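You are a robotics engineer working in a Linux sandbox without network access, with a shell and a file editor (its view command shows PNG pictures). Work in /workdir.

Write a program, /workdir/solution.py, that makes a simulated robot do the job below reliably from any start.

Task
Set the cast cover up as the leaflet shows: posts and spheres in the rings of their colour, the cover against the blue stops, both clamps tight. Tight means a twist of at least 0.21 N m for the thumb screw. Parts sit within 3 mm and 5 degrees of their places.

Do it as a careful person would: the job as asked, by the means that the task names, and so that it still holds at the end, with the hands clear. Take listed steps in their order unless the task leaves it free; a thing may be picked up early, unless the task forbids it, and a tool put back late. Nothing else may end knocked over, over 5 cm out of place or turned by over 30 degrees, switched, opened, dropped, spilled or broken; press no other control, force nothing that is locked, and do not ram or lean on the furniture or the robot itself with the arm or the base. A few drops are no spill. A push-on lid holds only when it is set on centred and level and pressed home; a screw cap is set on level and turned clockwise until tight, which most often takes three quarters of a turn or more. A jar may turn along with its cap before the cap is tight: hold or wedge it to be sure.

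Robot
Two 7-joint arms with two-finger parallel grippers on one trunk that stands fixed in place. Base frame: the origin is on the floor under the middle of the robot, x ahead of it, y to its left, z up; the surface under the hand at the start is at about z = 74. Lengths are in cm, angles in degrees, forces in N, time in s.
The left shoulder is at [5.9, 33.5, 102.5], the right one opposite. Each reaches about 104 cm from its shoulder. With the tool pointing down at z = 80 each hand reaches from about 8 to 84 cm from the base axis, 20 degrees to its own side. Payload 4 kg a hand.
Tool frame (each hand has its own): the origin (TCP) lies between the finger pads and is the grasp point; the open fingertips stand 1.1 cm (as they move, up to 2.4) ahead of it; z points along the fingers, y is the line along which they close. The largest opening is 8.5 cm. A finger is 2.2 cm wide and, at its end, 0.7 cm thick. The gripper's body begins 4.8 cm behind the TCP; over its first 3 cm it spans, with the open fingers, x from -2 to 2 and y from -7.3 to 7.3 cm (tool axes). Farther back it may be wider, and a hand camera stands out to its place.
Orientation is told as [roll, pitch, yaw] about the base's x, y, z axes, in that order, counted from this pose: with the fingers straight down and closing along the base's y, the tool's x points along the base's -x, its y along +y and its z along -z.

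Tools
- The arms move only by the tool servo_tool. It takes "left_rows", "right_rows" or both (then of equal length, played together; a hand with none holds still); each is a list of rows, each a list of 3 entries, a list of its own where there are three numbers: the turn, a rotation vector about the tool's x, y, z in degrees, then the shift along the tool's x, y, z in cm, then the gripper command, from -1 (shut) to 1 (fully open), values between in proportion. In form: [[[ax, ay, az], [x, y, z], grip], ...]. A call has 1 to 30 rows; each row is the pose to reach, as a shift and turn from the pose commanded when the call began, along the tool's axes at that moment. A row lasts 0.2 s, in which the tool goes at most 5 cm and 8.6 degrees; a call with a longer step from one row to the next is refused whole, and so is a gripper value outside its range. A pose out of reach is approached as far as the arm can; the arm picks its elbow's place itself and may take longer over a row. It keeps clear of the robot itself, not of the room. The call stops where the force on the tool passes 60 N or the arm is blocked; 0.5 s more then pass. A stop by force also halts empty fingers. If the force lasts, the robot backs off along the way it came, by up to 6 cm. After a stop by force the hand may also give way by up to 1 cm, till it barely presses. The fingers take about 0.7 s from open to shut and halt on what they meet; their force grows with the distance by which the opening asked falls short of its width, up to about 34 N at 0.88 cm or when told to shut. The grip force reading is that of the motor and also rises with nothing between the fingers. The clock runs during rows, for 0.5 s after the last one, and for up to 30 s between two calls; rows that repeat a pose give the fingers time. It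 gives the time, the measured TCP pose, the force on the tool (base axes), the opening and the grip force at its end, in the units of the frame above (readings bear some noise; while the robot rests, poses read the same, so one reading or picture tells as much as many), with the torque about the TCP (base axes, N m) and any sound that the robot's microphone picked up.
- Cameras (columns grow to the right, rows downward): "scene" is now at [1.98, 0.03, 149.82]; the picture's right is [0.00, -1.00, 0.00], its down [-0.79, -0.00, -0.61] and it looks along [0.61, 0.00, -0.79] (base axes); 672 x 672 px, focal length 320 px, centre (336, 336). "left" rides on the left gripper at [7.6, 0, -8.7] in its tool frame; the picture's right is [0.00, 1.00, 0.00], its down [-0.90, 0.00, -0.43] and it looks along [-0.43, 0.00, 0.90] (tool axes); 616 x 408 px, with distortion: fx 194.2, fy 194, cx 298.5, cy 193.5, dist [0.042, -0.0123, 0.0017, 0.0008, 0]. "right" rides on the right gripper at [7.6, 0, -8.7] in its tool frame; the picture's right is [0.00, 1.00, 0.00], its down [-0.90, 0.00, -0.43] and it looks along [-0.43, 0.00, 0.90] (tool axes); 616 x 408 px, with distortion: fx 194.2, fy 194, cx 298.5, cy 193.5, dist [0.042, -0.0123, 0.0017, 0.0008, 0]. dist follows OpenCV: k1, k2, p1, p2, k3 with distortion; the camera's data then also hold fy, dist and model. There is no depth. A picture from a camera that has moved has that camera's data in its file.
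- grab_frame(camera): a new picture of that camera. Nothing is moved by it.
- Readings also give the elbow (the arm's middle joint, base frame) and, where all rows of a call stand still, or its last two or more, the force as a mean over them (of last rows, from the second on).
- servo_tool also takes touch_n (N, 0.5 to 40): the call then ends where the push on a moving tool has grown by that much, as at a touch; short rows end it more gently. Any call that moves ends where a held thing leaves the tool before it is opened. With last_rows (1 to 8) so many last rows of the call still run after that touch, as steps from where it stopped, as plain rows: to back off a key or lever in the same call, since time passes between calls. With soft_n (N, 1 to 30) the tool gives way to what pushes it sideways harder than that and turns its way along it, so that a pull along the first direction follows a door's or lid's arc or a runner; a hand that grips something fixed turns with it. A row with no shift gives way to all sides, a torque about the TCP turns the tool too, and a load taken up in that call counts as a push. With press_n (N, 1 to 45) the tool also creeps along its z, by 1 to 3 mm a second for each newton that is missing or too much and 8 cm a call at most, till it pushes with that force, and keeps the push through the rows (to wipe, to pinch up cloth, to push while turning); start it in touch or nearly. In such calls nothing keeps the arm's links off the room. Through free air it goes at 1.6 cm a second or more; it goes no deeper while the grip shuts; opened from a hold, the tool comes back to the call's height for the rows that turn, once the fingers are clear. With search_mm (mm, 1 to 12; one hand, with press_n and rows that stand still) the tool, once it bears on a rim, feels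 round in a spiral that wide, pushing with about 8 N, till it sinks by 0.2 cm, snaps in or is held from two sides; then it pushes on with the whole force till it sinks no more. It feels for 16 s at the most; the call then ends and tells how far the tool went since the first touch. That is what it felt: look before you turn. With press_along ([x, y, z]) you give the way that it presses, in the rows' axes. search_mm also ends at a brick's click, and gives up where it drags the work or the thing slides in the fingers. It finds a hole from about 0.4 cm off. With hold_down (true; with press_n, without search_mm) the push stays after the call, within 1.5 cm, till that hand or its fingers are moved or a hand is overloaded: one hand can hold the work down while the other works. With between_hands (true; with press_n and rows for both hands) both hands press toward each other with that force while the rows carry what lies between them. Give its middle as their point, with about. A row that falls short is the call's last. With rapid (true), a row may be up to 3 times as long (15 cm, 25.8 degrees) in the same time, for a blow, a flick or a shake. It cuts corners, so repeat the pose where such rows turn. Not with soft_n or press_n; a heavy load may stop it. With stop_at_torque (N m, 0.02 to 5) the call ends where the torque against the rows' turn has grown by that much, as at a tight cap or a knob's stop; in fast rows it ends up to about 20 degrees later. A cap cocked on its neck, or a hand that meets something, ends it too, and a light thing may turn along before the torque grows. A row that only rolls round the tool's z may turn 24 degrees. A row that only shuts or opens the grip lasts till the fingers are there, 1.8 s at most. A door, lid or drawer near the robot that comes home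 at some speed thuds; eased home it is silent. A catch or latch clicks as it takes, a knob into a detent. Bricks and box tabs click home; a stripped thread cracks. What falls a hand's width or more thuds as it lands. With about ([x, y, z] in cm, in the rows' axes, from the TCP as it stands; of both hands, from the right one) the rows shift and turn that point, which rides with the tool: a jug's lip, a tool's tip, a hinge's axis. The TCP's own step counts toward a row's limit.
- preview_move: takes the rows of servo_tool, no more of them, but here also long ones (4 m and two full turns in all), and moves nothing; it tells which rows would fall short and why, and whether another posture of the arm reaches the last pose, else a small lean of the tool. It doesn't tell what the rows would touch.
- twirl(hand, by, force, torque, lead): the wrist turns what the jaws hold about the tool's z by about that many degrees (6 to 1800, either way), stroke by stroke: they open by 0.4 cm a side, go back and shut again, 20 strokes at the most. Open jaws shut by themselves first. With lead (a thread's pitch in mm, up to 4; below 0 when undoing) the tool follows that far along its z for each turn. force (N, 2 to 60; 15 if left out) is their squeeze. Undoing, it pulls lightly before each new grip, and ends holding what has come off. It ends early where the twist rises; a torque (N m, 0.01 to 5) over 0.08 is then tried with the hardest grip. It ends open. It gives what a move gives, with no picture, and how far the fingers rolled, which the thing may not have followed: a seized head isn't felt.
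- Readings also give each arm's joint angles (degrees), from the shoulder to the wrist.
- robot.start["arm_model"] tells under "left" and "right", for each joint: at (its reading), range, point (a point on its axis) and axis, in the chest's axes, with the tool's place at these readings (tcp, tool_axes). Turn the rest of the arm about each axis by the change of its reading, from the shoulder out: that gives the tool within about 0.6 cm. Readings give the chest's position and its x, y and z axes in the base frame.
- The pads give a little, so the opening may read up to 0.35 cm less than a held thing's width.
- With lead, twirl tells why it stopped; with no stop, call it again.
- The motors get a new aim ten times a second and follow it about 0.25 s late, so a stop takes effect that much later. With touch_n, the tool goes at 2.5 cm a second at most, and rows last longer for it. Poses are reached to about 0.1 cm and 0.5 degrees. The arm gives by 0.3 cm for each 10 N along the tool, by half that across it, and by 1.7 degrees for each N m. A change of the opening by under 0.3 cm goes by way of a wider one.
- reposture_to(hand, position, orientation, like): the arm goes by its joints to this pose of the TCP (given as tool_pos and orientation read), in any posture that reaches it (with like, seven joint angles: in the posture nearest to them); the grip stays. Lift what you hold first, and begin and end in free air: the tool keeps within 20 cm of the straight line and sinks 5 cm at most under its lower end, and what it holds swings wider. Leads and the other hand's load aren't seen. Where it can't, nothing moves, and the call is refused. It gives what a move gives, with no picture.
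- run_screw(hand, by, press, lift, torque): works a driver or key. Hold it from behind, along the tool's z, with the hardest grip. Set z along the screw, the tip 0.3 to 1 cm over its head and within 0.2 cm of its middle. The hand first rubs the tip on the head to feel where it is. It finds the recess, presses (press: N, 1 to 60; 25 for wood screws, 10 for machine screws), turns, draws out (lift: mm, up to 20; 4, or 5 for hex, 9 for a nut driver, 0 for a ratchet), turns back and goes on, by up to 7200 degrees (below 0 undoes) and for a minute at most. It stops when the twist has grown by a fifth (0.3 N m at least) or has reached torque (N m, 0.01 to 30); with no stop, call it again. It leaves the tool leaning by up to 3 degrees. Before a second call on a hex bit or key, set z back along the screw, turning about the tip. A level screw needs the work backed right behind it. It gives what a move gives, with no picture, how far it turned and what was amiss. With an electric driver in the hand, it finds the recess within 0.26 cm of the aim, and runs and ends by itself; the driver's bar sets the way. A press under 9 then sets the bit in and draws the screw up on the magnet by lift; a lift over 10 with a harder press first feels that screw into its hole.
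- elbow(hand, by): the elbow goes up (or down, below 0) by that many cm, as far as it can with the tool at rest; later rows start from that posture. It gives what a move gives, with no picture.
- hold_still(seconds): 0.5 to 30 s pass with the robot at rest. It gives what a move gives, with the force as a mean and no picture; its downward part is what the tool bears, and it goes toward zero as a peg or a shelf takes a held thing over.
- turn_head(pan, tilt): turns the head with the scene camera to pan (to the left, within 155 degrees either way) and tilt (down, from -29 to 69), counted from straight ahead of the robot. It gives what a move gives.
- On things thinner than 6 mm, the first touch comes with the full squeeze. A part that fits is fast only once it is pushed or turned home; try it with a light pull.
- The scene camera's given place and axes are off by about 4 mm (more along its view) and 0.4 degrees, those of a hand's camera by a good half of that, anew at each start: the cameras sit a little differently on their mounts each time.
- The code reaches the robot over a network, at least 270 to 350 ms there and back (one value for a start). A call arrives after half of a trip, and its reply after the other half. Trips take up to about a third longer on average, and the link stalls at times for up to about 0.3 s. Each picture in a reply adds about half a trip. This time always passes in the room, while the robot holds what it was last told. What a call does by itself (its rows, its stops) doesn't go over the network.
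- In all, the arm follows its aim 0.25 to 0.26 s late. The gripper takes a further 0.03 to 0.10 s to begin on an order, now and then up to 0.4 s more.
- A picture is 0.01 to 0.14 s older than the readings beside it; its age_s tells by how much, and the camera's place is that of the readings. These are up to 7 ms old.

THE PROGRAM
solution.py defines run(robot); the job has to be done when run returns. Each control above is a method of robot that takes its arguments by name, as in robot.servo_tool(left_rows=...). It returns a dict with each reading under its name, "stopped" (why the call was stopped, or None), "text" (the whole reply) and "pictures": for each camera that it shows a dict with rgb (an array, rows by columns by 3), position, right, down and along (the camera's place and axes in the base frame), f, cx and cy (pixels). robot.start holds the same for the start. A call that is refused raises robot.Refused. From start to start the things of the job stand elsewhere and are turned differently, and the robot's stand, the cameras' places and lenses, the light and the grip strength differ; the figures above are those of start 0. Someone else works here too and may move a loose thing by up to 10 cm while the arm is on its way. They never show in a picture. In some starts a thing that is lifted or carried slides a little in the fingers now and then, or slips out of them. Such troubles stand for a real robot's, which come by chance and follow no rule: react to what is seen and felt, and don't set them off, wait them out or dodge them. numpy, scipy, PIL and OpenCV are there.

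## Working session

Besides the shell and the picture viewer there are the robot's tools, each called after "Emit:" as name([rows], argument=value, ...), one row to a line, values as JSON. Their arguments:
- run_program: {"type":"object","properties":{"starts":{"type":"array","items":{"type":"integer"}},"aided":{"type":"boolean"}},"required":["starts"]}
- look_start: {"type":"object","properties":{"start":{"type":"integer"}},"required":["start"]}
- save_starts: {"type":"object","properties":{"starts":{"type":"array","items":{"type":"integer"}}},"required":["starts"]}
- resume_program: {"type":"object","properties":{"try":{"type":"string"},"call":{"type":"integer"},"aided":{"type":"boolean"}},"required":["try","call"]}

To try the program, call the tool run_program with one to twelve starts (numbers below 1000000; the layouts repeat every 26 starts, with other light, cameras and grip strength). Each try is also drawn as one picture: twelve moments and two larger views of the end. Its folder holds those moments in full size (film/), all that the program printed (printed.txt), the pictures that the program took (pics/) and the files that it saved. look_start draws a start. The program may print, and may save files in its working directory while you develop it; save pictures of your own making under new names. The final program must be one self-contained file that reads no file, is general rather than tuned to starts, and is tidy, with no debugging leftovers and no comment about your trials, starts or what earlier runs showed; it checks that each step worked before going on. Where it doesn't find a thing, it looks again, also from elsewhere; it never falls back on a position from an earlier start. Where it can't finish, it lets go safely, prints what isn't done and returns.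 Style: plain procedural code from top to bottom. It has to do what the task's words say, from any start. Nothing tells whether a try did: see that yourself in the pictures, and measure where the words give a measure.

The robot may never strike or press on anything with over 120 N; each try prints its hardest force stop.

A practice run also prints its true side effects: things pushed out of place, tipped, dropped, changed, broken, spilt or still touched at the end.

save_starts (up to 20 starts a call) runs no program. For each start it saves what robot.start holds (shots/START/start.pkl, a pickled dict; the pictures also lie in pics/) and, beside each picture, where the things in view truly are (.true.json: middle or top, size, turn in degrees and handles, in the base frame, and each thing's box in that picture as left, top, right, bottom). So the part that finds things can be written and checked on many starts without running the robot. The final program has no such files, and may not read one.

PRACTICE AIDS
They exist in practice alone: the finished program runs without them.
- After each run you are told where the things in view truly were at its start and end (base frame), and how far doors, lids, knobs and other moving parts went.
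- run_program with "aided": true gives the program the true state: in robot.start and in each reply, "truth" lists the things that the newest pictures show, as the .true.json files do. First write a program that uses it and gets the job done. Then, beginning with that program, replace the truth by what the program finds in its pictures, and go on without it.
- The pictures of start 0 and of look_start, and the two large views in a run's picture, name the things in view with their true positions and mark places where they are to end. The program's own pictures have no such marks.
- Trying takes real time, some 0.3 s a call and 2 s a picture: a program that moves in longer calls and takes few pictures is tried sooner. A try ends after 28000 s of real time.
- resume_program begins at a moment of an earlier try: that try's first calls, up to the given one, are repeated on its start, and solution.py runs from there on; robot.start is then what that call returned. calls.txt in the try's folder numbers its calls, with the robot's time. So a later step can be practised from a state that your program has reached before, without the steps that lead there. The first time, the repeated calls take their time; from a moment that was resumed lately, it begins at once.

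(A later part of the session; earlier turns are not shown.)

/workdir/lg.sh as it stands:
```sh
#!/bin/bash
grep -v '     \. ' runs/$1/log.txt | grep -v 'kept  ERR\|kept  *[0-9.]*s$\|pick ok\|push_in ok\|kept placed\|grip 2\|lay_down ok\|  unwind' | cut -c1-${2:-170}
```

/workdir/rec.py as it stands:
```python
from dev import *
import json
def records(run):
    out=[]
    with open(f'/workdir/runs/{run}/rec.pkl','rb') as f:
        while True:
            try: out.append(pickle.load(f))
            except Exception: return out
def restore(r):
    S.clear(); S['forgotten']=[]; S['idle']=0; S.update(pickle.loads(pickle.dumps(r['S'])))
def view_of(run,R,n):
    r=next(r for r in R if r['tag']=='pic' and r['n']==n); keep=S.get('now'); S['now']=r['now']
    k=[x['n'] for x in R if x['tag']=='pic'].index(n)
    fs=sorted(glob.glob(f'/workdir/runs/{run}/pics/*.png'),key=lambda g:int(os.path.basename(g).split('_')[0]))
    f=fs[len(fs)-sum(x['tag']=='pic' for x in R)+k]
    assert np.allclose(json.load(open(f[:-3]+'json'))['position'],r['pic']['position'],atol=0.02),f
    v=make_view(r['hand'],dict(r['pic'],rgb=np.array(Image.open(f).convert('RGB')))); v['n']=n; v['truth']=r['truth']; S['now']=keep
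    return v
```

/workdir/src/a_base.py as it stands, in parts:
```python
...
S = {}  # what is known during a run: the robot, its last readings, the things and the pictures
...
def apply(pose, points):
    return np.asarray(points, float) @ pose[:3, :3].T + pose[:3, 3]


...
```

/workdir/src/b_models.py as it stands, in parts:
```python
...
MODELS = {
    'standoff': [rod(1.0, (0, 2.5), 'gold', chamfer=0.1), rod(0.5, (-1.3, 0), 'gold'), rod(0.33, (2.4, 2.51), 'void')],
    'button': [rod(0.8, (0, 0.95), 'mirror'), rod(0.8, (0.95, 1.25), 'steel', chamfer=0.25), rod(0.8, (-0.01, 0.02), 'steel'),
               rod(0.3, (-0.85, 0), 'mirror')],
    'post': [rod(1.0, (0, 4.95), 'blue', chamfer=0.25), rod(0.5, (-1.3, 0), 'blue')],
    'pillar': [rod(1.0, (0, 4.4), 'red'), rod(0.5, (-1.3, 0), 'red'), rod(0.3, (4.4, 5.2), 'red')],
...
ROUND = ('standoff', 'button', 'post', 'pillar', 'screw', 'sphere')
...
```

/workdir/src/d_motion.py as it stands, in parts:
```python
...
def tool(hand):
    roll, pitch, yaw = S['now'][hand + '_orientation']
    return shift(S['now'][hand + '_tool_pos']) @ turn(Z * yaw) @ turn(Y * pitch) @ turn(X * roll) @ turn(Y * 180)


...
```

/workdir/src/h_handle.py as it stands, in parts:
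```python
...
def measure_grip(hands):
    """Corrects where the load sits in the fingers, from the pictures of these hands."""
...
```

```bash
cd /workdir; for s in 24 18 22 20; do echo "== $s"; ./lg.sh 017_start$s 140 | grep -v 'found\|revise.*moved' | grep -v 'PLAN.*cost [0-3]\.' ; done
```

```text
== 24
 31   47.6 FIND 207s missing {}
 67  146.5   FEEL
 72  152.8 PLAN standoff [-18.38  30.04  -0.6 ] t90 left to [ 3.07 47.09 -0.6 ]  cost 4.3 lean -10 -10 gap 0.90 8.4s
115  240.9 PLAN standoff [13.81  7.5  -0.61] t90 left to [18.57  7.59 -0.6 ]  cost 6.4 lean 0 15 gap 0.90 4.6s
273  521.5 PLAN post [ 1.64 31.14 -0.61] t90 left to [ 8. -4.  0.]  cost 5.3 lean -30 60 gap 0.50 0.2s
321  608.3   slide_to_stops ok off [ 0.08 -0.02 -0.  ]
344  651.0   FEEL
396  747.1 PLAN strap [-13.02 -26.38  -1.59] t0 right to [ 0.01 12.    4.4 ]  cost 4.3 lean 30 30 gap 0.40 0.1s
407  769.9   pick FAILED lean 30 gap 0.40
407  769.9 SEARCH
438  810.8 FIND 15s missing {}
488  935.3   push_screw_in ok off [ 0.02 -0.06  0.8 ]
532 1018.9   FEEL
535 1032.8   push_screw_in ok off [-0.01  0.08  0.36]
539 1035.7 TIGHTEN screw [ 0.01 -7.97  6.26] t0
550 1242.0   twirled {'by': 1800, 'lead': 1.25, 'torque': 0.3} ('left', 'the twist at the wrist rose to the torque asked for')
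553 1244.9   tight True screw [-0.05 -7.99  5.58] t0
553 1244.9 TIGHTEN screw [-0.03  8.01  6.24] t0
564 1447.0   twirled {'by': 1800, 'lead': 1.25, 'torque': 0.3} ('left', 'the twist at the wrist rose to the torque asked for')
568 1451.7   tight True screw [-0.07  8.01  5.51] t1
630 1558.4   GO FAILED left [-7.99 30.04  9.23] [28.9  0.2] [ 54.  73. 133.]
630 1558.4   NO WATCH
631 1558.4   grip 1 tip moved [1.42 1.45 0.6 ] turned [ 15.9 -15.4  -0.1] prior ERR [-0.02 -0.06 -0.05] true tilt 1 fit ERR [0.54 0.5  0.3 ]
642 1584.7   FEEL
646 1594.3   revise sphere [-7.99 12.    0.  ] t0 GONE placed ERR [0.31 1.87 1.02] true tilt 84 0.1s
646 1594.3 SEARCH
677 1635.2 FIND 4s missing {}
677 1635.2 PLAN sphere [-9.81  8.88  0.79] t83 left to [ 8.01 12.    0.  ]  cost 4.9 lean 27 -60 gap 0.50 1.5s
701 1700.0 PLAN sphere [ -1.74 -16.63  -0.56] t62 right to [ -2.99 -42.01  -0.8 ] SPARE cost 6.0 lean -31 -7 gap 0.90 7.0s
746 1796.2 SEARCH
777 1842.4 FIND 0s missing {}
779 1858.4   final cover [0.8  0.2  3.75] t0 True 
779 1858.4   final strap [ -0.01 -12.     4.4 ] t0 True 
779 1858.4   final strap [ 0.01 12.    4.4 ] t0 True 
779 1858.4   final screw [-0.05 -7.99  5.58] t0 True True
779 1858.4   final screw [-0.07  8.01  5.51] t1 True True
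779 1858.4 END real 2094 s None
== 18
 31   38.2 FIND 208s missing {}
 90  165.9   FEEL
113  207.4   FEEL
160  291.9 PLAN button [-10.12  15.77  -0.8 ] t90 left to [-0.  -4.   2.5]  cost 7.6 lean 50 -40 gap 0.50 4.7s
276  482.5   slide_to_stops ok off [0.08 0.   0.04]
300  524.7   FEEL
324  584.0   FEEL
395  711.7   FEEL
396  729.1   push_in FAILED off [-0.26 -0.49  1.33]
396  729.1   push_screw_in FAILED off [-0.26 -0.49  6.58]
402  736.3   FEEL
403  753.7   push_in FAILED off [-0.5  -0.36  1.3 ]
403  753.7   push_screw_in FAILED off [-0.5  -0.36  6.55]
412  766.7   push_screw_in ok off [0.01 0.2  0.76]
416  769.3 PLAN screw [-11.2  -41.01  -0.24] t82 right to [0.  8.  5.6]  cost 4.6 lean -52 30 gap 0.40 0.3s
460  860.0   push_screw_in ok off [-0.09 -0.05  0.82]
464  862.4 TIGHTEN screw [-0.   -8.    6.36] t0
473 1064.3   twirled {'by': 1800, 'lead': 1.25, 'torque': 0.3} ('right', 'the twist at the wrist rose to the torque asked for')
476 1066.1   tight True screw [-0.07 -8.01  5.5 ] t1
476 1066.1 TIGHTEN screw [0.   8.   6.43] t0
488 1271.3   twirled {'by': 1800, 'lead': 1.25, 'torque': 0.3} ('left', 'the twist at the wrist rose to the torque asked for')
491 1274.3   tight True screw [-0.01  8.1   5.39] t1
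554 1378.4   FEEL
559 1384.6 PLAN sphere [  2.52 -26.53  -0.81] t83 right to [  2.55 -42.03  -0.8 ] SPARE cost 7.6 lean 7 7 gap 0.40 3.9s
599 1456.8 SEARCH
630 1492.9 FIND 0s missing {}
632 1508.1   final cover [0.8  0.2  3.75] t0 True 
632 1508.1   final strap [ -0.  -12.    4.4] t0 True 
632 1508.1   final strap [ 0.  12.   4.4] t0 True 
632 1508.1   final screw [-0.07 -8.01  5.5 ] t1 True True
632 1508.1   final screw [-0.02  7.99  5.53] t1 True True
632 1508.1 END real 1838 s None
== 22
 31   48.9 FIND 198s missing {}
 63  138.6   pick FAILED lean 0 gap 0.90
 63  138.6 SEARCH
 94  179.3 FIND 2s missing {}
117  233.9 PLAN standoff [18.06  3.36 -0.61] t90 right to [4. 4. 0.]  cost 4.4 lean -30 60 gap 0.90 0.3s
160  313.7   FEEL
270  512.2 PLAN post [-1.98 15.91 -0.6 ] t90 left to [19.77 11.94 -0.6 ] SPARE cost 7.9 lean 0 0 gap 0.90 10.7s
331  645.1   slide_to_stops ok off [0.09 0.1  0.06]
353  686.2   FEEL
378  738.1   FEEL
398  777.1   GO FAILED left [-17.43 -16.67   9.22] [ 50.3 115.1] [  56.   92. -147.]
398  777.1   NO WATCH
399  777.1   grip 1 tip moved [-0.   -0.14  0.02] turned [-0.3 -0.1 -0.1] prior  fit 
472  919.9   push_screw_in ok off [-0.08 -0.13  0.74]
476  922.5 PLAN screw [  9.23 -17.63  -0.23] t81 right to [ -6.17 -44.67  -0.23]  cost 4.1 lean -19 -19 gap 0.90 1.2s
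513 1003.6   push_screw_in ok off [-0.08 -0.1   0.82]
517 1006.1 TIGHTEN screw [ 0.05 -7.9   6.32] t1
526 1198.8   twirled {'by': 1800, 'lead': 1.25, 'torque': 0.3} ('right', 'the twist at the wrist rose to the torque asked for')
529 1201.5   tight True screw [-0.02 -8.02  5.44] t0
529 1201.5 TIGHTEN screw [0.06 7.96 6.29] t0
539 1406.5   twirled {'by': 1800, 'lead': 1.25, 'torque': 0.3} ('left', 'the twist at the wrist rose to the torque asked for')
542 1410.0   tight True screw [-0.03  7.96  5.62] t1
632 1572.2 SEARCH
663 1614.5 FIND 0s missing {}
665 1628.8   final cover [0.88 0.33 3.75] t0 True 
665 1628.8   final strap [ -0.01 -12.     4.4 ] t0 True 
665 1628.8   final strap [ 0.01 12.    4.4 ] t0 True 
665 1628.8   final screw [-0.05 -8.05  5.56] t1 True True
665 1628.8   final screw [-0.03  7.96  5.62] t1 True True
665 1628.8 END real 1800 s None
== 20
 31   40.1 FIND 206s missing {}
157  309.1 PLAN button [ 3.99 16.99 -0.35] t180 left to [18.01  7.7  -0.8 ]  cost 12.7 lean -30 60 gap 0.90 8.2s
174  353.8 PLAN button [17.86  7.9  -0.8 ] t90 left to [18.01  7.7  -0.8 ]  cost 8.2 lean 20 20 gap 0.90 5.5s
190  387.6 PLAN button [18.01  7.7  -0.8 ] t90 right to [-0.  -4.   2.5]  cost 6.2 lean 60 -30 gap 0.90 0.4s
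254  512.2   FEEL
259  519.8 PLAN post [ 5.88 42.94 -0.6 ] t90 left to [ 8. -4.  0.]  cost 5.4 lean -40 50 gap 0.90 0.2s
305  604.2   slide_to_stops ok off [ 0.1  -0.04 -0.02]
328  648.5   FEEL
433  859.9   push_screw_in ok off [0.   0.28 0.75]
458  909.1   push_screw_in ok off [-0.01 -0.    0.66]
462  911.6 TIGHTEN screw [ 0.01 -7.88  6.35] t1
471 1112.9   twirled {'by': 1800, 'lead': 1.25, 'torque': 0.3} ('right', 'the twist at the wrist rose to the torque asked for')
474 1114.8   tight True screw [-0.08 -8.02  5.51] t1
474 1114.8 TIGHTEN screw [0.   8.   6.27] t0
486 1323.2   twirled {'by': 1800, 'lead': 1.25, 'torque': 0.3} ('left', 'the twist at the wrist rose to the torque asked for')
489 1327.3   tight True screw [-0.05  8.08  5.47] t1
578 1479.5 SEARCH
609 1524.6 FIND 0s missing {}
611 1539.4   final cover [0.88 0.11 3.75] t0 True 
611 1539.4   final strap [ 0.  12.   4.4] t0 True 
611 1539.4   final strap [ -0.  -12.    4.4] t0 True 
611 1539.4   final screw [-0.08 -8.02  5.51] t1 True True
611 1539.4   final screw [-0.03  8.02  5.58] t1 True True
611 1539.4 END real 1721 s None
```

View /workdir/runs/017_start20/film.png

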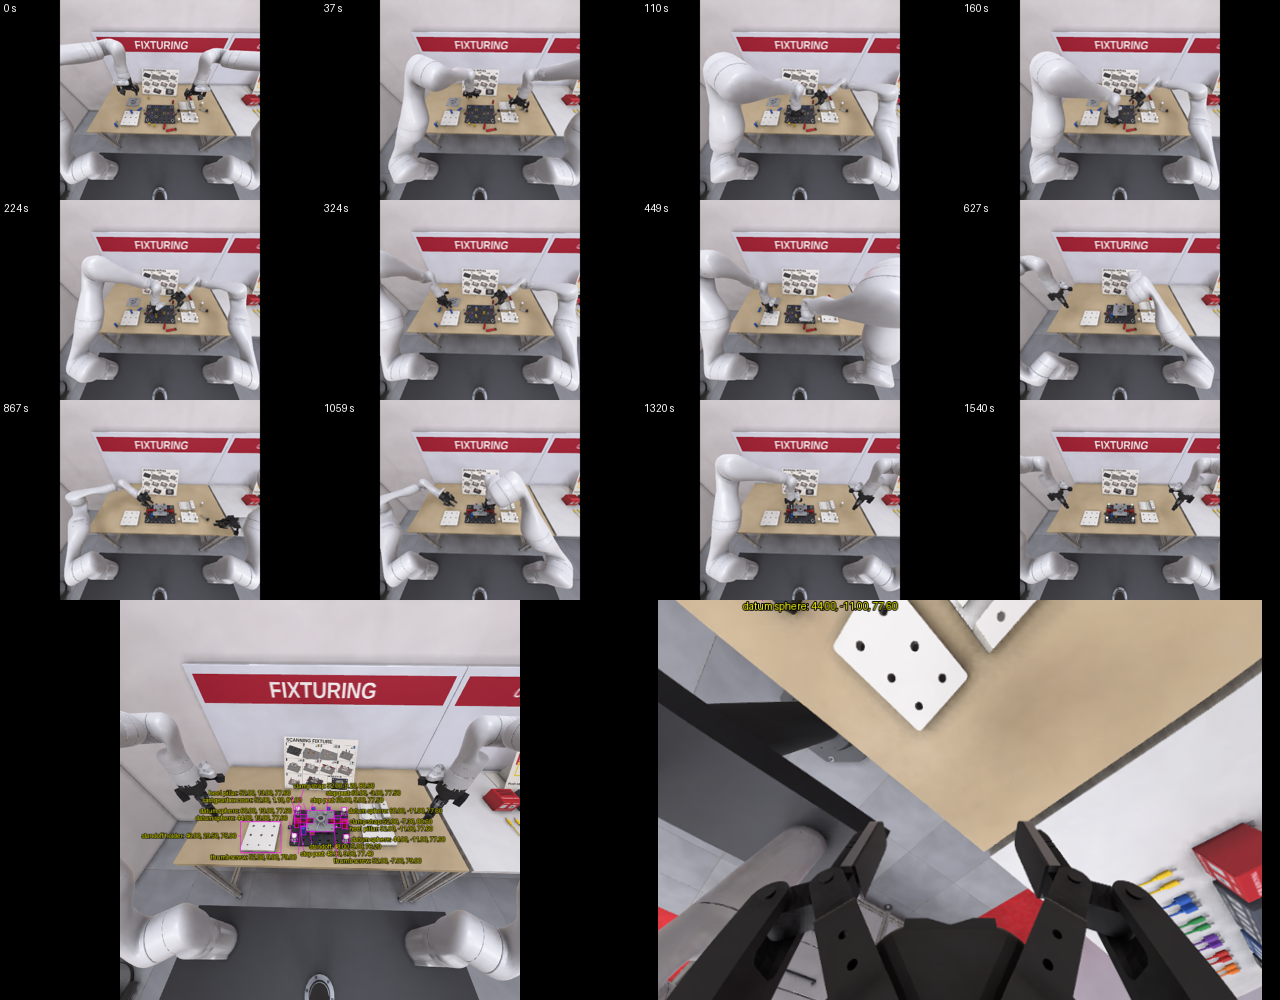

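```bash
cd /workdir; grep -n 'stopped in\|force' runs/017_start20/log.txt | grep -iv 'touch\|twist' | cut -c1-420 | head -5; n=$(grep 'passed\|60 N\|force on' runs/017_start20/log.txt | head -1 | awk '{print $1}'); echo n=$n; awk -v n=$n '$1>=n-8 && $1<=n+6' runs/017_start20/log.txt | cut -c1-260; echo; echo 24; awk '($1>=399 && $1<=407) || ($1>=620 && $1<=646)' runs/017_start24/log.txt | cut -c1-230
```

```text
n=47
 39   85.3     . servo l 6 {'touch_n': 22} [20.63 14.34  5.02] w2.00 F [0 0 1] Tz0.00 J [ 18  58  10  59 -12  55  13]  
 39   85.3   pick ok lean 10 gap 0.90
 40   86.9     . servo l 2  [20.59 14.27 10.05] w2.00 F [ 0  0 -1] Tz0.01 J [ 18  54  10  56 -11  61  12]  
 41   89.9     . servo l 11  [ 4.    4.29 12.56] w2.00 F [0 1 0] Tz0.01 J [ 16  44 -14  75   0  60  78]  
 42   94.0     . servo r 15  [  8.59 -13.29   9.26] w8.52 F [0 0 0] Tz0.00 J [-26  76 -57  66   0  66 102]  
 44   94.0   grip 2 tip moved [-0.05  0.05  0.04] turned [ 1.3 -0.7 -0. ] prior ERR [ 0.05 -0.09 -0.01] true tilt 0 fit ERR [0.02 0.   0.03] true tilt 0
 45   97.0     . servo l 3  [4.17 4.22 5.31] w2.00 F [0 0 0] Tz-0.02 J [ 15  50 -15  79   1  51  80]  
 46   98.4     . servo l 2  [4.08 4.06 5.41] w2.00 F [ 0  0 -1] Tz0.00 J [ 15  49 -15  79   0  50  80]  
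 47  101.3     . servo l 9 {'touch_n': 8, 'soft_n': 2} [4.12 4.19 2.84] w2.00 F [0 1 1] Tz-0.02 J [ 15  52 -15  79   1  48  80] stopped in row 9 (left hand): the force on the tool changed by as much as was asked; the commanded pose now lies on the row's line, 
 47  101.3   push_in ok off [0.02 0.09 0.06]
 48  102.5     . servo l 1  [4.12 4.19 2.84] w3.76 F [0 1 0] Tz-0.01 J [ 15  52 -15  79   1  48  80]  
 49  104.0     . servo l 2  [ 4.75  5.97 11.74] w3.76 F [0 0 0] Tz0.02 J [ 12  45 -16  75   0  60  81]  
 51  104.0   revise standoff [4. 4. 0.] t0 kept placed ERR [-0.01  0.   -0.  ] true tilt 0 0.2s
 51  104.0 PLAN standoff [-12.32   9.68  -0.3 ] t0 left to [-4.  4.  0.]  cost 0.2 lean 0 0 gap 0.90 0.5s
 52  110.0     . servo l 15  [-11.4    2.76  11.39] w3.76 F [-1  1  0] Tz0.01 J [ 53  31  19 101 -13  50 -36]  

24
400  758.1     . servo r 2  [-11.93 -32.33   9.29] w2.79 F [1 0 0] Tz-0.05 J [-31  41 -39 110  -8  41 104]  
401  758.1   revise strap [-13.02 -26.38  -1.59] t0 kept  ERR [-0.   -0.05  0.02] true tilt 0 0.5s
401  758.1   revise sphere [ -6.62 -33.72   0.4 ] t0 kept  ERR [-0.02 -0.06  0.02] true tilt 0 0.5s
402  762.3     . servo r 11 {'touch_n': 12} [-12.56 -29.88   4.53] w2.79 F [1 0 0] Tz-0.01 J [-27  47 -37 112  -7  32 104]  
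403  763.5     . servo r 2  [-12.47 -29.74   4.65] w2.79 F [0 0 0] Tz0.00 J [-27  46 -37 113  -7  32 103]  
404  765.9     . servo r 8 {'touch_n': 6} [-12.66 -27.78   1.29] w2.79 F [ 0 -1  0] Tz0.03 J [-23  51 -36 113  -6  26 103]  
405  767.2     . servo r 1  [-12.67 -27.78   1.29] w0.00 F [1 0 1] Tz-0.01 J [-23  51 -36 113  -6  26 103]  
406  768.6     . servo r 1  [-12.67 -27.78   1.29] w2.79 F [0 1 0] Tz-0.02 J [-23  51 -36 113  -6  26 103]  
407  769.9     . servo r 2  [-11.73 -32.31   9.08] w2.79 F [0 0 1] Tz0.02 J [-31  41 -38 109  -8  41 105]  
407  769.9   pick FAILED lean 30 gap 0.40
407  769.9 SEARCH
407  769.9   unwind left
620 1539.4   revise sphere [ -1.42 -28.5    0.4 ] t0 moved [-0.14  0.    0.09]  ERR [-0.01 -0.04  0.02] true tilt 0 0.1s
621 1541.4     . servo r 1  [ -0.49 -31.83  13.86] w4.25 F [ 0 -1  0] Tz-0.03 J [ -7  40 -16  82 -11  63 105]  
622 1544.3     . servo r 10 {'touch_n': 12} [ -1.17 -30.29   9.15] w4.25 F [0 0 0] Tz0.02 J [ -6  44 -16  86 -11  55 105]  
623 1545.5     . servo r 2  [ -1.01 -30.23   9.17] w4.25 F [0 1 1] Tz0.01 J [ -6  44 -16  86 -11  55 105]  
624 1546.8     . servo r 2  [ -0.98 -30.1    9.28] w4.25 F [0 0 0] Tz-0.01 J [ -6  43 -16  86 -11  54 105]  
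625 1549.5     . servo r 9 {'touch_n': 6} [ -1.39 -28.59   5.51] w4.25 F [0 1 0] Tz-0.01 J [ -3  47 -15  88 -12  50 106]  
626 1551.0     . servo r 1  [ -1.37 -28.62   5.56] w2.49 F [-1  0  0] Tz0.00 J [ -3  47 -15  88 -12  50 106]  
627 1553.0     . servo r 6 {'touch_n': 22} [ -1.29 -28.61   8.15] w2.49 F [ 0 -1 -1] Tz0.00 J [ -3  44 -15  87 -12  53 105]  
627 1553.0   pick ok lean 20 gap 0.90
628 1554.3     . servo r 1  [ -1.28 -28.78  12.49] w2.49 F [0 0 0] Tz0.01 J [ -4  41 -15  84 -12  59 103]  
629 1557.2     . servo r 10  [-8.4  11.92 14.49] w2.49 F [ 0  1 -1] Tz0.03 J [ 62  47  16  66 -13  48  -1]  
630 1558.4     . servo r 2  [-8.29 11.68 14.99] w2.49 F [ 0  0 -1] Tz0.01 J [ 61  47  16  66 -13  49   0]  
630 1558.4   GO FAILED left [-7.99 30.04  9.23] [28.9  0.2] [ 54.  73. 133.]
630 1558.4   NO WATCH
631 1558.4   grip 1 tip moved [1.42 1.45 0.6 ] turned [ 15.9 -15.4  -0.1] prior ERR [-0.02 -0.06 -0.05] true tilt 1 fit ERR [0.54 0.5  0.3 ] true tilt 1
631 1558.4   unwind right
632 1561.5     . servo r 3  [-8.09 11.39 27.53] w2.49 F [ 1  0 -1] Tz0.04 J [ 60  42  17  51 -11  68  -2]  
633 1566.7     . repos r 0  [-16.42 -41.18  26.83] w2.49 F [ 0  0 -2] Tz0.01 J [-32  10 -43 103   8  69  77]  
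634 1570.9     . servo l 10  [-13.44  41.83  23.48] w4.79 F [0 0 0] Tz0.03 J [-43  20 -20  94   7  67  66]  
635 1575.3     . servo r 13  [-8.05 11.36 14.95] w2.49 F [0 0 0] Tz0.00 J [ 52  75 -23   2  23 105  -7]  right hand out of reach, approached as far as the arm can: row 13 (row 13: joint 4 at its end (1 is at the shoulder); short b
636 1576.4     . servo r 1  [-8.11 11.52 14.78] w2.49 F [ 0 -1  0] Tz-0.02 J [ 52  75 -23   1  23 106  -7]  right hand out of reach, approached as far as the arm can: row 1 (row 1: joint 4 at its end (1 is at the shoulder); short 
637 1577.4     . servo r 2  [-8.08 11.52 14.8 ] w2.49 F [0 0 0] Tz0.03 J [ 52  75 -23   1  23 106  -7]  right hand out of reach, approached as far as the arm can: row 1 (row 1: joint 4 at its end (1 is at the shoulder); short by 0
638 1578.5     . servo r 2  [-8.11 11.66 14.74] w2.49 F [0 0 0] Tz-0.02 J [ 52  75 -23   1  23 105  -8]  right hand out of reach, approached as far as the arm can: row 1 (row 1: joint 4 at its end (1 is at the shoulder); short by 
639 1579.5     . servo r 2  [-8.03 11.72 14.74] w2.49 F [0 1 0] Tz-0.04 J [ 52  75 -23   1  23 105  -7]  right hand out of reach, approached as far as the arm can: row 1 (row 1: joint 4 at its end (1 is at the shoulder); short by 
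640 1581.0     . servo r 3  [-7.85 11.98  7.46] w2.49 F [ 1  0 -2] Tz0.02 J [ 50  74 -18  19  17  90 -10]  
641 1582.2     . servo r 2  [-7.93 12.19  7.52] w2.49 F [ 0 -1  0] Tz0.00 J [ 51  76 -18  14  17  94 -10]  
642 1584.7     . servo r 9 {'touch_n': 8, 'soft_n': 2} [-7.7  12.22  6.1 ] w2.49 F [ 1 -1  1] Tz0.03 J [ 50  75 -18  18  17  90 -10] stopped in row 8 (right hand): the force on the tool changed by as much as was asked; the command
642 1584.7   FEEL
643 1591.2     . servo r 3 {'press_n': 8, 'search_mm': 5} [-7.53 12.47  5.3 ] w2.49 F [-1  0  0] Tz0.00 J [ 50  76 -18  17  17  89 -10] stopped in row 3 (right hand): it sank and bears again, or is held from two sides; the command
643 1591.2   push_in ok off [0.33 0.31 0.36]
644 1592.4     . servo r 1  [-7.49 12.44  5.44] w4.28 F [1 0 0] Tz0.01 J [ 50  76 -18  17  17  89 -10]  
645 1594.3     . servo r 2  [-7.53 12.6  11.1 ] w4.28 F [-1  0  0] Tz-0.01 J [ 52  78 -17   1  17 102  -7]  right hand out of reach, approached as far as the arm can: row 2 (row 2: joint 4 at its end (1 is at the shoulder); short 
646 1594.3   revise sphere [-7.99 12.    0.  ] t0 GONE placed ERR [0.31 1.87 1.02] true tilt 84 0.1s
646 1594.3 SEARCH
646 1594.3   unwind right
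```

```bash
cd /workdir; echo 18; awk '($1>=366 && $1<=416)' runs/017_start18/log.txt | cut -c1-250; echo 22; awk '($1>=55 && $1<=63) || ($1>=388 && $1<=400)' runs/017_start22/log.txt | cut -c1-230;  awk '$1==94' runs/017_start22/log.txt | cut -c1-200
```

```text
18
366  661.8     . servo r 22  [ 4.05 -6.18 10.03] w3.85 F [ 0 -1  0] Tz0.04 J [-18  63 -44  80 -16  53  84]  
367  663.2     . servo r 3  [ 4.65 -5.17  9.12] w3.85 F [-1  0  1] Tz0.02 J [-20  70 -51  77 -10  53 105]  
369  663.2   grip 2 tip moved [ 0.07  0.02 -0.05] turned [-0.2  0.2 -0.4] prior ERR [ 0.03  0.02 -0.02] true tilt 0 fit ERR [ 0.08  0.04 -0.06] true tilt 0
370  666.4     . servo l 2  [-0.14  9.95  9.44] w2.01 F [ 0  1 -1] Tz0.02 J [ 19  36   7  99 -34  46 -79]  
371  667.6     . servo l 2  [-0.12  9.97  9.28] w2.01 F [0 0 0] Tz-0.01 J [ 19  36   7  99 -34  45 -79]  
372  668.8     . servo l 2  [0.01 9.96 9.35] w2.01 F [1 0 0] Tz-0.03 J [ 19  36   7  99 -34  46 -79]  
373  671.0     . servo l 7 {'touch_n': 8, 'soft_n': 2} [-0.04  9.92  7.23] w2.01 F [0 1 5] Tz-0.01 J [ 18  38   6 100 -36  42 -77]  
373  671.0   push_in ok off [ 0.02 -0.04 -0.02]
374  672.6     . servo l 1  [-0.05  9.93  7.23] w3.83 F [1 0 0] Tz0.02 J [ 18  38   6 100 -36  42 -77]  
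375  674.5     . servo l 2  [ 0.13 12.9  15.56] w3.83 F [0 0 0] Tz0.00 J [ 17  30  10  96 -30  54 -81]  
377  674.5   revise strap [ 0.  12.   4.4] t0 kept placed ERR [-0.03  0.1  -0.  ] true tilt 0 0.5s
377  674.5 PLAN screw [-17.92 -23.03  -0.23] t82 right to [-0.  -8.   5.6]  cost 3.7 lean 26 -60 gap 0.90 0.8s
378  679.4     . servo r 7  [ -9.67 -30.43  10.01] w4.81 F [0 1 0] Tz-0.03 J [-36  37 -34 108  -5  51  83]  
380  681.3     . servo r 2  [-16.54 -28.81   9.98] w4.81 F [0 0 0] Tz0.00 J [-39  31 -36 122  -7  44  85]  
381  681.3   revise screw [-17.92 -23.03  -0.23] t82 kept   0.2s
382  685.1     . servo r 11 {'touch_n': 12} [-17.28 -26.49   5.14] w4.81 F [ 0  0 -1] Tz0.02 J [-34  38 -34 126  -6  32  82]  
383  686.3     . servo r 2  [-17.25 -26.76   5.45] w4.81 F [ 0  0 -1] Tz-0.01 J [-34  38 -35 126  -6  33  83]  
384  687.5     . servo r 2  [-17.23 -26.64   5.33] w4.81 F [0 0 0] Tz0.04 J [-34  38 -34 126  -6  33  83]  
385  689.9     . servo r 8 {'touch_n': 6} [-17.9  -25.01   1.77] w4.81 F [-1  0  0] Tz-0.02 J [-30  43 -32 128  -5  24  81]  
386  691.2     . servo r 1  [-17.93 -24.98   1.78] w2.99 F [0 0 0] Tz-0.02 J [-30  43 -32 128  -5  24  81]  
387  693.2     . servo r 6 {'touch_n': 22} [-17.77 -25.05   4.48] w2.99 F [ 0  1 -1] Tz-0.01 J [-31  39 -34 127  -6  29  81]  
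387  693.2   pick ok lean 26 gap 0.90
388  694.6     . servo r 2  [-17.81 -25.16   9.22] w2.99 F [-1  0 -1] Tz0.02 J [-34  31 -37 125 -10  38  82]  
389  699.6     . servo r 21  [-0.04 -9.58 17.27] w2.99 F [ 1 -1 -1] Tz0.00 J [-13  43 -15 103 -62  59 -43]  
390  705.2     . servo l 22  [3.83 9.91 9.84] w3.83 F [0 0 0] Tz0.00 J [-25  64 -46  81 -13  56  86]  
391  706.7     . servo l 3  [4.36 9.55 8.93] w3.83 F [-1  0  0] Tz0.03 J [-27  71 -53  78  -7  58 106]  
393  706.7   grip 2 tip moved [-0.04  0.54 -0.04] turned [ 2.8  0.2 -0. ] prior  fit 
394  709.6     . servo r 2  [ 0.01 -9.9  15.81] w2.99 F [1 0 0] Tz-0.03 J [-12  43 -14 103 -62  57 -43]  
395  711.7     . servo r 9 {'touch_n': 8, 'soft_n': 2} [-0.07 -9.85 14.54] w2.99 F [1 0 0] Tz0.00 J [-12  45 -15 104 -62  56 -41] stopped in row 7 (right hand): the force on the tool changed by as much as was asked; the commanded pose now lies on the
395  711.7   FEEL
396  729.1     . servo r 3 {'press_n': 8, 'search_mm': 5} [ -0.25 -10.35  14.5 ] w2.93 F [3 0 9] Tz-0.06 J [-13  45 -15 104 -62  57 -39]  the right tool went since the first touch: [-0.2, -0.54, -0.03]
396  729.1   push_in FAILED off [-0.26 -0.49  1.33]
396  729.1   push_screw_in FAILED off [-0.26 -0.49  6.58]
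397  730.1     . servo r 1  [-0.26 -9.88 16.9 ] w2.93 F [-1  0 -1] Tz-0.07 J [-11  41 -14 103 -60  58 -46]  
398  731.4     . servo r 1  [ 0.03 -9.79 17.37] w2.93 F [ 0  1 -1] Tz0.01 J [-12  41 -14 103 -61  58 -45]  
400  731.4   grip 2 tip moved [0.06 0.12 0.04] turned [ 0.2 -0.5 -0. ] prior  fit 
401  734.2     . servo r 2  [-0.02 -9.92 15.68] w2.93 F [ 0  0 -1] Tz0.00 J [-12  43 -14 103 -61  58 -43]  
402  736.3     . servo r 9 {'touch_n': 8, 'soft_n': 2} [ -0.02 -10.    14.49] w2.93 F [0 0 0] Tz-0.04 J [-12  44 -14 103 -62  57 -42] stopped in row 7 (right hand): the force on the tool changed by as much as was asked; the commanded pose now lies on
402  736.3   FEEL
403  753.7     . servo r 3 {'press_n': 8, 'search_mm': 5} [ -0.47 -10.31  14.44] w2.93 F [ 3 -1  8] Tz-0.03 J [-13  44 -14 104 -62  57 -40]  the right tool went since the first touch: [-0.43, -0.36, -0.03]
403  753.7   push_in FAILED off [-0.5  -0.36  1.3 ]
403  753.7   push_screw_in FAILED off [-0.5  -0.36  6.55]
404  754.7     . servo r 1  [-0.25 -9.79 16.82] w2.93 F [ 0  0 -1] Tz-0.03 J [-11  42 -14 103 -61  58 -46]  
405  755.9     . servo r 1  [ 0.05 -9.94 17.44] w2.93 F [0 0 0] Tz0.00 J [-11  41 -13 102 -60  59 -46]  
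407  755.9   grip 2 tip moved [0.06 0.06 0.02] turned [ 0.2 -0.5 -0. ] prior  fit 
408  758.9     . servo r 2  [ 0.03 -9.87 15.59] w2.93 F [ 0  0 -1] Tz0.02 J [-11  43 -14 102 -61  58 -44]  
409  760.1     . servo r 2  [ 0.05 -9.99 15.77] w2.93 F [0 1 0] Tz0.01 J [-11  43 -14 102 -61  58 -44]  
410  762.7     . servo r 9 {'touch_n': 8, 'soft_n': 2} [ 0.06 -9.99 12.81] w2.93 F [0 0 0] Tz0.01 J [-12  47 -14 103 -62  56 -40]  
410  762.7   push_in ok off [ 0.02 -0.02 -0.31]
411  764.7     . servo r 6 {'touch_n': 8, 'soft_n': 3} [ 0.04 -9.99  9.86] w2.93 F [ 0  0 -1] Tz0.03 J [-12  50 -14 104 -64  54 -36]  
412  766.7     . servo r 7 {'touch_n': 8, 'soft_n': 2} [ 0.05 -9.77  8.63] w2.93 F [ 0  0 -1] Tz0.01 J [-12  52 -14 103 -64  53 -35] stopped in row 7 (right hand): the force on the tool changed by as much as was asked; the commanded pose now lies on 
412  766.7   push_screw_in ok off [0.01 0.2  0.76]
413  768.1     . servo r 1  [ 0.06 -9.95  8.78] w4.84 F [ 0  0 -1] Tz-0.02 J [-12  52 -14 103 -64  53 -35]  
414  769.3     . servo r 2  [  0.21 -17.51  13.55] w4.84 F [0 0 0] Tz-0.02 J [-18  46 -10 101 -56  64 -40]  
416  769.3   revise screw [-0.   -8.    6.36] t0 kept placed  0.2s
416  769.3 PLAN screw [-11.2  -41.01  -0.24] t82 right to [0.  8.  5.6]  cost 4.6 lean -52 30 gap 0.40 0.3s
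22
 55  123.6   revise standoff [14.2   6.73 -0.3 ] t0 kept  ERR [0.05 0.09 0.02] true tilt 0 0.2s
 56  127.9     . servo l 11 {'touch_n': 12} [14.26  6.66  6.23] w3.80 F [1 0 1] Tz0.02 J [ 31  52  14  68 -13  61  23]  
 57  129.1     . servo l 2  [14.28  6.77  6.37] w3.80 F [0 0 0] Tz0.01 J [ 31  53  14  67 -13  62  23]  
 58  130.4     . servo l 2  [14.17  6.75  6.5 ] w3.80 F [-1  0  0] Tz0.00 J [ 31  52  14  67 -12  62  23]  
 59  131.6     . servo l 2  [14.23  6.67  6.39] w3.80 F [ 0 -1 -1] Tz0.02 J [ 31  52  14  67 -13  62  23]  
 60  134.3     . servo l 9 {'touch_n': 6} [14.18  6.71  2.28] w3.80 F [1 0 0] Tz-0.01 J [ 31  56  13  69 -13  57  23]  
 61  135.8     . servo l 1  [14.18  6.69  2.38] w0.01 F [0 0 0] Tz0.02 J [ 31  56  13  69 -13  57  23]  
 62  137.3     . servo l 1  [14.17  6.69  2.37] w3.79 F [-1 -1  0] Tz0.01 J [ 31  56  13  69 -13  57  23]  
 63  138.6     . servo l 2  [14.03  6.73 11.24] w3.79 F [-1  1  0] Tz-0.01 J [ 31  49  14  65 -11  67  22]  
 63  138.6   pick FAILED lean 0 gap 0.90
 63  138.6 SEARCH
 63  138.6   unwind left
388  753.9   revise strap [ -8.27 -14.72   0.57] t18 moved [ 0.1  -0.2  -0.12]   0.4s
389  756.4     . servo r 1  [-19.2   -7.86   8.28] w3.76 F [ 0 -1  0] Tz0.01 J [ 93  39  10 123  48  50  10]  
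390  759.4     . servo r 11 {'touch_n': 12} [-15.9   -9.66   4.57] w3.76 F [ 0 -1 -1] Tz-0.01 J [ 91  45  14 125  56  42   3]  
391  760.7     . servo r 2  [-15.92  -9.45   4.69] w3.76 F [-1  0  0] Tz0.03 J [ 90  44  14 126  56  42   4]  
392  763.4     . servo r 9 {'touch_n': 6} [-13.41 -10.92   1.85] w3.76 F [0 0 0] Tz-0.02 J [ 89  50  17 127  63  35  -2]  
393  764.8     . servo r 1  [-13.44 -10.9    1.86] w2.01 F [-1  0  1] Tz-0.01 J [ 89  49  17 127  63  35  -2]  
394  766.9     . servo r 6 {'touch_n': 22} [-13.38 -10.92   4.34] w2.01 F [0 1 0] Tz-0.01 J [ 88  45  16 127  61  38   2]  
394  766.9   pick ok lean -45 gap 0.90
395  768.4     . servo r 2  [-13.32 -10.88   9.46] w2.01 F [ 0  1 -1] Tz-0.03 J [ 87  36  15 126  56  45  12]  
396  770.7     . servo r 7  [-0.08 -5.86 11.84] w2.01 F [ 0  0 -2] Tz0.00 J [51 50  8 69 14 83 42]  
396  770.7   unwind left
397  772.9     . servo l 4  [-0.15 30.19 23.22] w5.87 F [0 0 0] Tz0.02 J [-30  34   1  98 -46  87 140]  
398  777.1     . repos l 0  [-6.51 29.13 26.81] w5.87 F [-1  1  0] Tz-0.03 J [-32  10 -43 103   7  69  78]  
398  777.1   GO FAILED left [-17.43 -16.67   9.22] [ 50.3 115.1] [  56.   92. -147.]
398  777.1   NO WATCH
399  777.1   grip 1 tip moved [-0.   -0.14  0.02] turned [-0.3 -0.1 -0.1] prior  fit 
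400  779.8     . servo r 2  [-0.08 -6.04  9.39] w2.01 F [ 0 -1 -1] Tz0.01 J [51 52  8 70 15 80 40]  
 94  179.3   revise cover [14.99 34.17 -1.6 ] t0 moved [-0.01 -0.02  0.  ]  ERR [0.04 0.12 0.07] true tilt 0 8.7s
 94  179.3   found standoff [18.06  3.36 -0.61] t90 m0.88 s0.55
 94  179.3 FIND 2s missing {}
 94  179.3 PLAN standoff [ 5.93 34.01 -0.71] t71 left to [-0. -4.  0.]  cost 3.1 lean -11 60 gap 0.90 1.2s
```

```bash
cd /workdir; grep -n 'stops so far' runs/017_start20/log.txt | head -2 | cut -c1-520; n=$(grep 'stops so far' runs/017_start20/log.txt | head -1 | awk '{print $1}'); awk -v n=$n '$1>=n-9 && $1<=n+8' runs/017_start20/log.txt | cut -c1-200
```

```text
468:433  859.9     . servo r 7 {'touch_n': 8, 'soft_n': 2} [ 0.03 -9.27  8.45] w2.97 F [ 2  2 -5] Tz0.01 J [ 11  55  21 104 -84  80 -24] stopped in row 6 (right hand): the force on the tool passed its limit at 60 N (the readings are from after the stop); the commanded pose is now the measured one stops so far: 1, the hardest at 60 N | stopped in row 6 (right hand): the force on the tool passed its limit at 60 N (the readings are from after the stop); the commanded pose is now the measured one
470:434  861.1     . servo r 1  [ 0.02 -9.33  8.63] w4.79 F [-1  0  0] Tz0.03 J [ 11  54  21 104 -83  80 -24]  stops so far: 1, the hardest at 60 N
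424  841.3     . servo r 6 {'touch_n': 22} [  4.07 -49.16   3.98] w2.96 F [0 0 0] Tz0.01 J [-18  49  19  88 -42  59 130]  
424  841.3   pick ok lean 21 gap 0.90
425  843.6     . servo r 2  [  4.09 -49.05   8.82] w2.96 F [1 0 0] Tz-0.02 J [-17  44  20  86 -39  64 127]  
426  848.8     . servo r 22  [ 0.17 -9.35 16.99] w2.93 F [ 1  0 -1] Tz-0.02 J [ 14  44  25 104 -79  82 -34]  
427  850.2     . servo l 1  [4.79 9.45 9.27] w3.84 F [ 0 -1  1] Tz0.02 J [-33  85 -79  77  27  61  82]  
429  850.2   grip 2 tip moved [ 0.04  0.16 -0.05] turned [-0.8 -0.5 -0. ] prior  fit 
430  853.2     . servo r 2  [ 0.02 -9.55 15.6 ] w2.93 F [0 0 0] Tz0.00 J [ 13  46  24 104 -79  82 -32]  
431  855.9     . servo r 9 {'touch_n': 8, 'soft_n': 2} [-0.03 -9.55 12.65] w2.93 F [ 0  1 -1] Tz0.02 J [ 12  49  23 104 -81  82 -28]  
431  855.9   push_in ok off [-0.06 -0.   -0.3 ]
432  857.9     . servo r 6 {'touch_n': 8, 'soft_n': 3} [ 0.08 -9.55  9.7 ] w2.93 F [0 0 0] Tz0.01 J [ 11  53  22 104 -83  80 -25]  
433  859.9     . servo r 7 {'touch_n': 8, 'soft_n': 2} [ 0.03 -9.27  8.45] w2.97 F [ 2  2 -5] Tz0.01 J [ 11  55  21 104 -84  80 -24] stopped in row 6 (right hand): the force on the tool passed its lim
433  859.9   push_screw_in ok off [0.   0.28 0.75]
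434  861.1     . servo r 1  [ 0.02 -9.33  8.63] w4.79 F [-1  0  0] Tz0.03 J [ 11  54  21 104 -83  80 -24]  stops so far: 1, the hardest at 60 N
435  862.4     . servo r 2  [  0.02 -17.24  12.97] w4.79 F [0 1 0] Tz-0.02 J [  3  50  24 102 -74  87 -26]  stops so far: 1, the hardest at 60 N
437  862.4   revise screw [ 0.01 -7.88  6.35] t1 moved [ 0.01  0.1  -0.01] placed  0.2s
437  862.4 PLAN screw [ -5.11 -45.12  -0.23] t82 right to [0.  8.  5.6]  cost 2.3 lean -43 40 gap 0.90 0.2s
438  867.0     . servo r 8  [-14.31 -47.35   8.93] w4.79 F [0 0 0] Tz0.02 J [-24  46  49 121 -63  83 -28]  stops so far: 1, the hardest at 60 N
439  868.0     . servo r 1  [-14.29 -47.42   8.13] w4.79 F [1 0 0] Tz0.01 J [-24  47  48 121 -64  83 -27]  stops so far: 1, the hardest at 60 N
441  870.0     . servo r 2  [ -9.67 -52.43   8.21] w4.79 F [ 0  0 -1] Tz-0.01 J [-25  51  47 108 -66  88 -36]  stops so far: 1, the hardest at 60 N
```

```bash
cd /workdir; export OMP_NUM_THREADS=1; cat > u5.py <<'E'
from rec import *
import dev
# single-view grip measurement on every recorded grip, using only the holding hand's picture
for run in sys.argv[1:]:
    R=records(run)
    for r in R:
        if r['tag']!='grip': continue
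        restore(r); after=S['load']['grip']; S['load']=dict(r['before']); l=S['load']
        V=[view_of(run,R,k) for k in r['views']]; two=len(V)==2; V=[v for v in V if v['name']==l['hand']]
        it=iter(V); dev.snap=lambda h:next(it); before=l['grip']
        measure_grip([l['hand']]); T=tool(l['hand']); tip=Z*MODELS[l['kind']][-1]['points'][:,2].min()*(l['kind'] in ROUND)
        a,b,c=(apply(T@g,tip) for g in (before,l['grip'],after if two else before))
        if max(norm(a-c),norm(b-c))>0.25: print(run,r['n'],l['kind'],'prior %.2f single %.2f'%(norm(a-c),norm(b-c)),flush=True)
E
python u5.py 017_start24 017_start18 016_start2 > v/o1.txt 2>&1 & python u5.py 017_start22 017_start20 014_start7 > v/o2.txt 2>&1; wait; cat v/o1.txt v/o2.txt
```

```text
017_start24 63 standoff prior 0.09 single 0.41
017_start24 151 standoff prior 0.19 single 0.37
017_start24 243 post prior 0.17 single 0.40
017_start24 265 post prior 0.04 single 0.57
017_start24 289 post prior 0.19 single 0.84
017_start24 341 pillar prior 0.08 single 0.83
017_start24 365 pillar prior 0.31 single 0.92
017_start24 529 screw prior 0.43 single 0.36
017_start24 585 sphere prior 0.36 single 0.09
017_start24 631 sphere prior 0.00 single 2.12
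017_start24 738 sphere prior 0.19 single 2.07
017_start18 62 standoff prior 0.31 single 0.28
017_start18 244 post prior 0.13 single 0.61
017_start18 296 pillar prior 0.22 single 0.26
017_start18 321 pillar prior 0.05 single 0.74
017_start18 393 screw prior 0.55 single 1.03
017_start18 400 screw prior 0.14 single 1.44
017_start18 407 screw prior 0.09 single 1.70
017_start18 506 sphere prior 0.31 single 0.02
017_start18 530 sphere prior 0.37 single 0.34
017_start18 552 sphere prior 0.32 single 2.20
016_start2 551 pillar prior 0.26 single 0.09
016_start2 573 pillar prior 0.22 single 0.26
016_start2 597 strap prior 0.22 single 0.35
016_start2 645 strap prior 0.11 single 2.41
016_start2 1072 screw prior 0.40 single 0.19
017_start22 43 standoff prior 0.25 single 0.42
017_start22 241 post prior 0.24 single 0.29
017_start22 303 post prior 0.20 single 0.27
017_start22 350 pillar prior 0.40 single 0.38
017_start22 468 screw prior 0.10 single 1.40
017_start22 508 screw prior 0.26 single 0.25
017_start20 44 standoff prior 0.08 single 0.32
017_start20 67 standoff prior 0.13 single 0.36
017_start20 251 post prior 0.19 single 0.26
017_start20 324 pillar prior 0.07 single 0.83
017_start20 346 pillar prior 0.30 single 0.46
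017_start20 429 screw prior 0.17 single 1.43
017_start20 454 screw prior 0.21 single 0.60
017_start20 525 sphere prior 0.42 single 0.13
017_start20 549 sphere prior 0.45 single 0.11
017_start20 572 sphere prior 0.15 single 1.88
014_start7 79 standoff prior 0.14 single 0.31
014_start7 260 post prior 0.11 single 0.78
014_start7 365 pillar prior 0.10 single 0.85
014_start7 412 strap prior 0.10 single 0.39
014_start7 436 screw prior 0.28 single 0.54
014_start7 459 screw prior 0.11 single 0.48
014_start7 529 sphere prior 0.32 single 0.08
014_start7 553 sphere prior 0.27 single 0.04
014_start7 575 sphere prior 0.38 single 0.12
```

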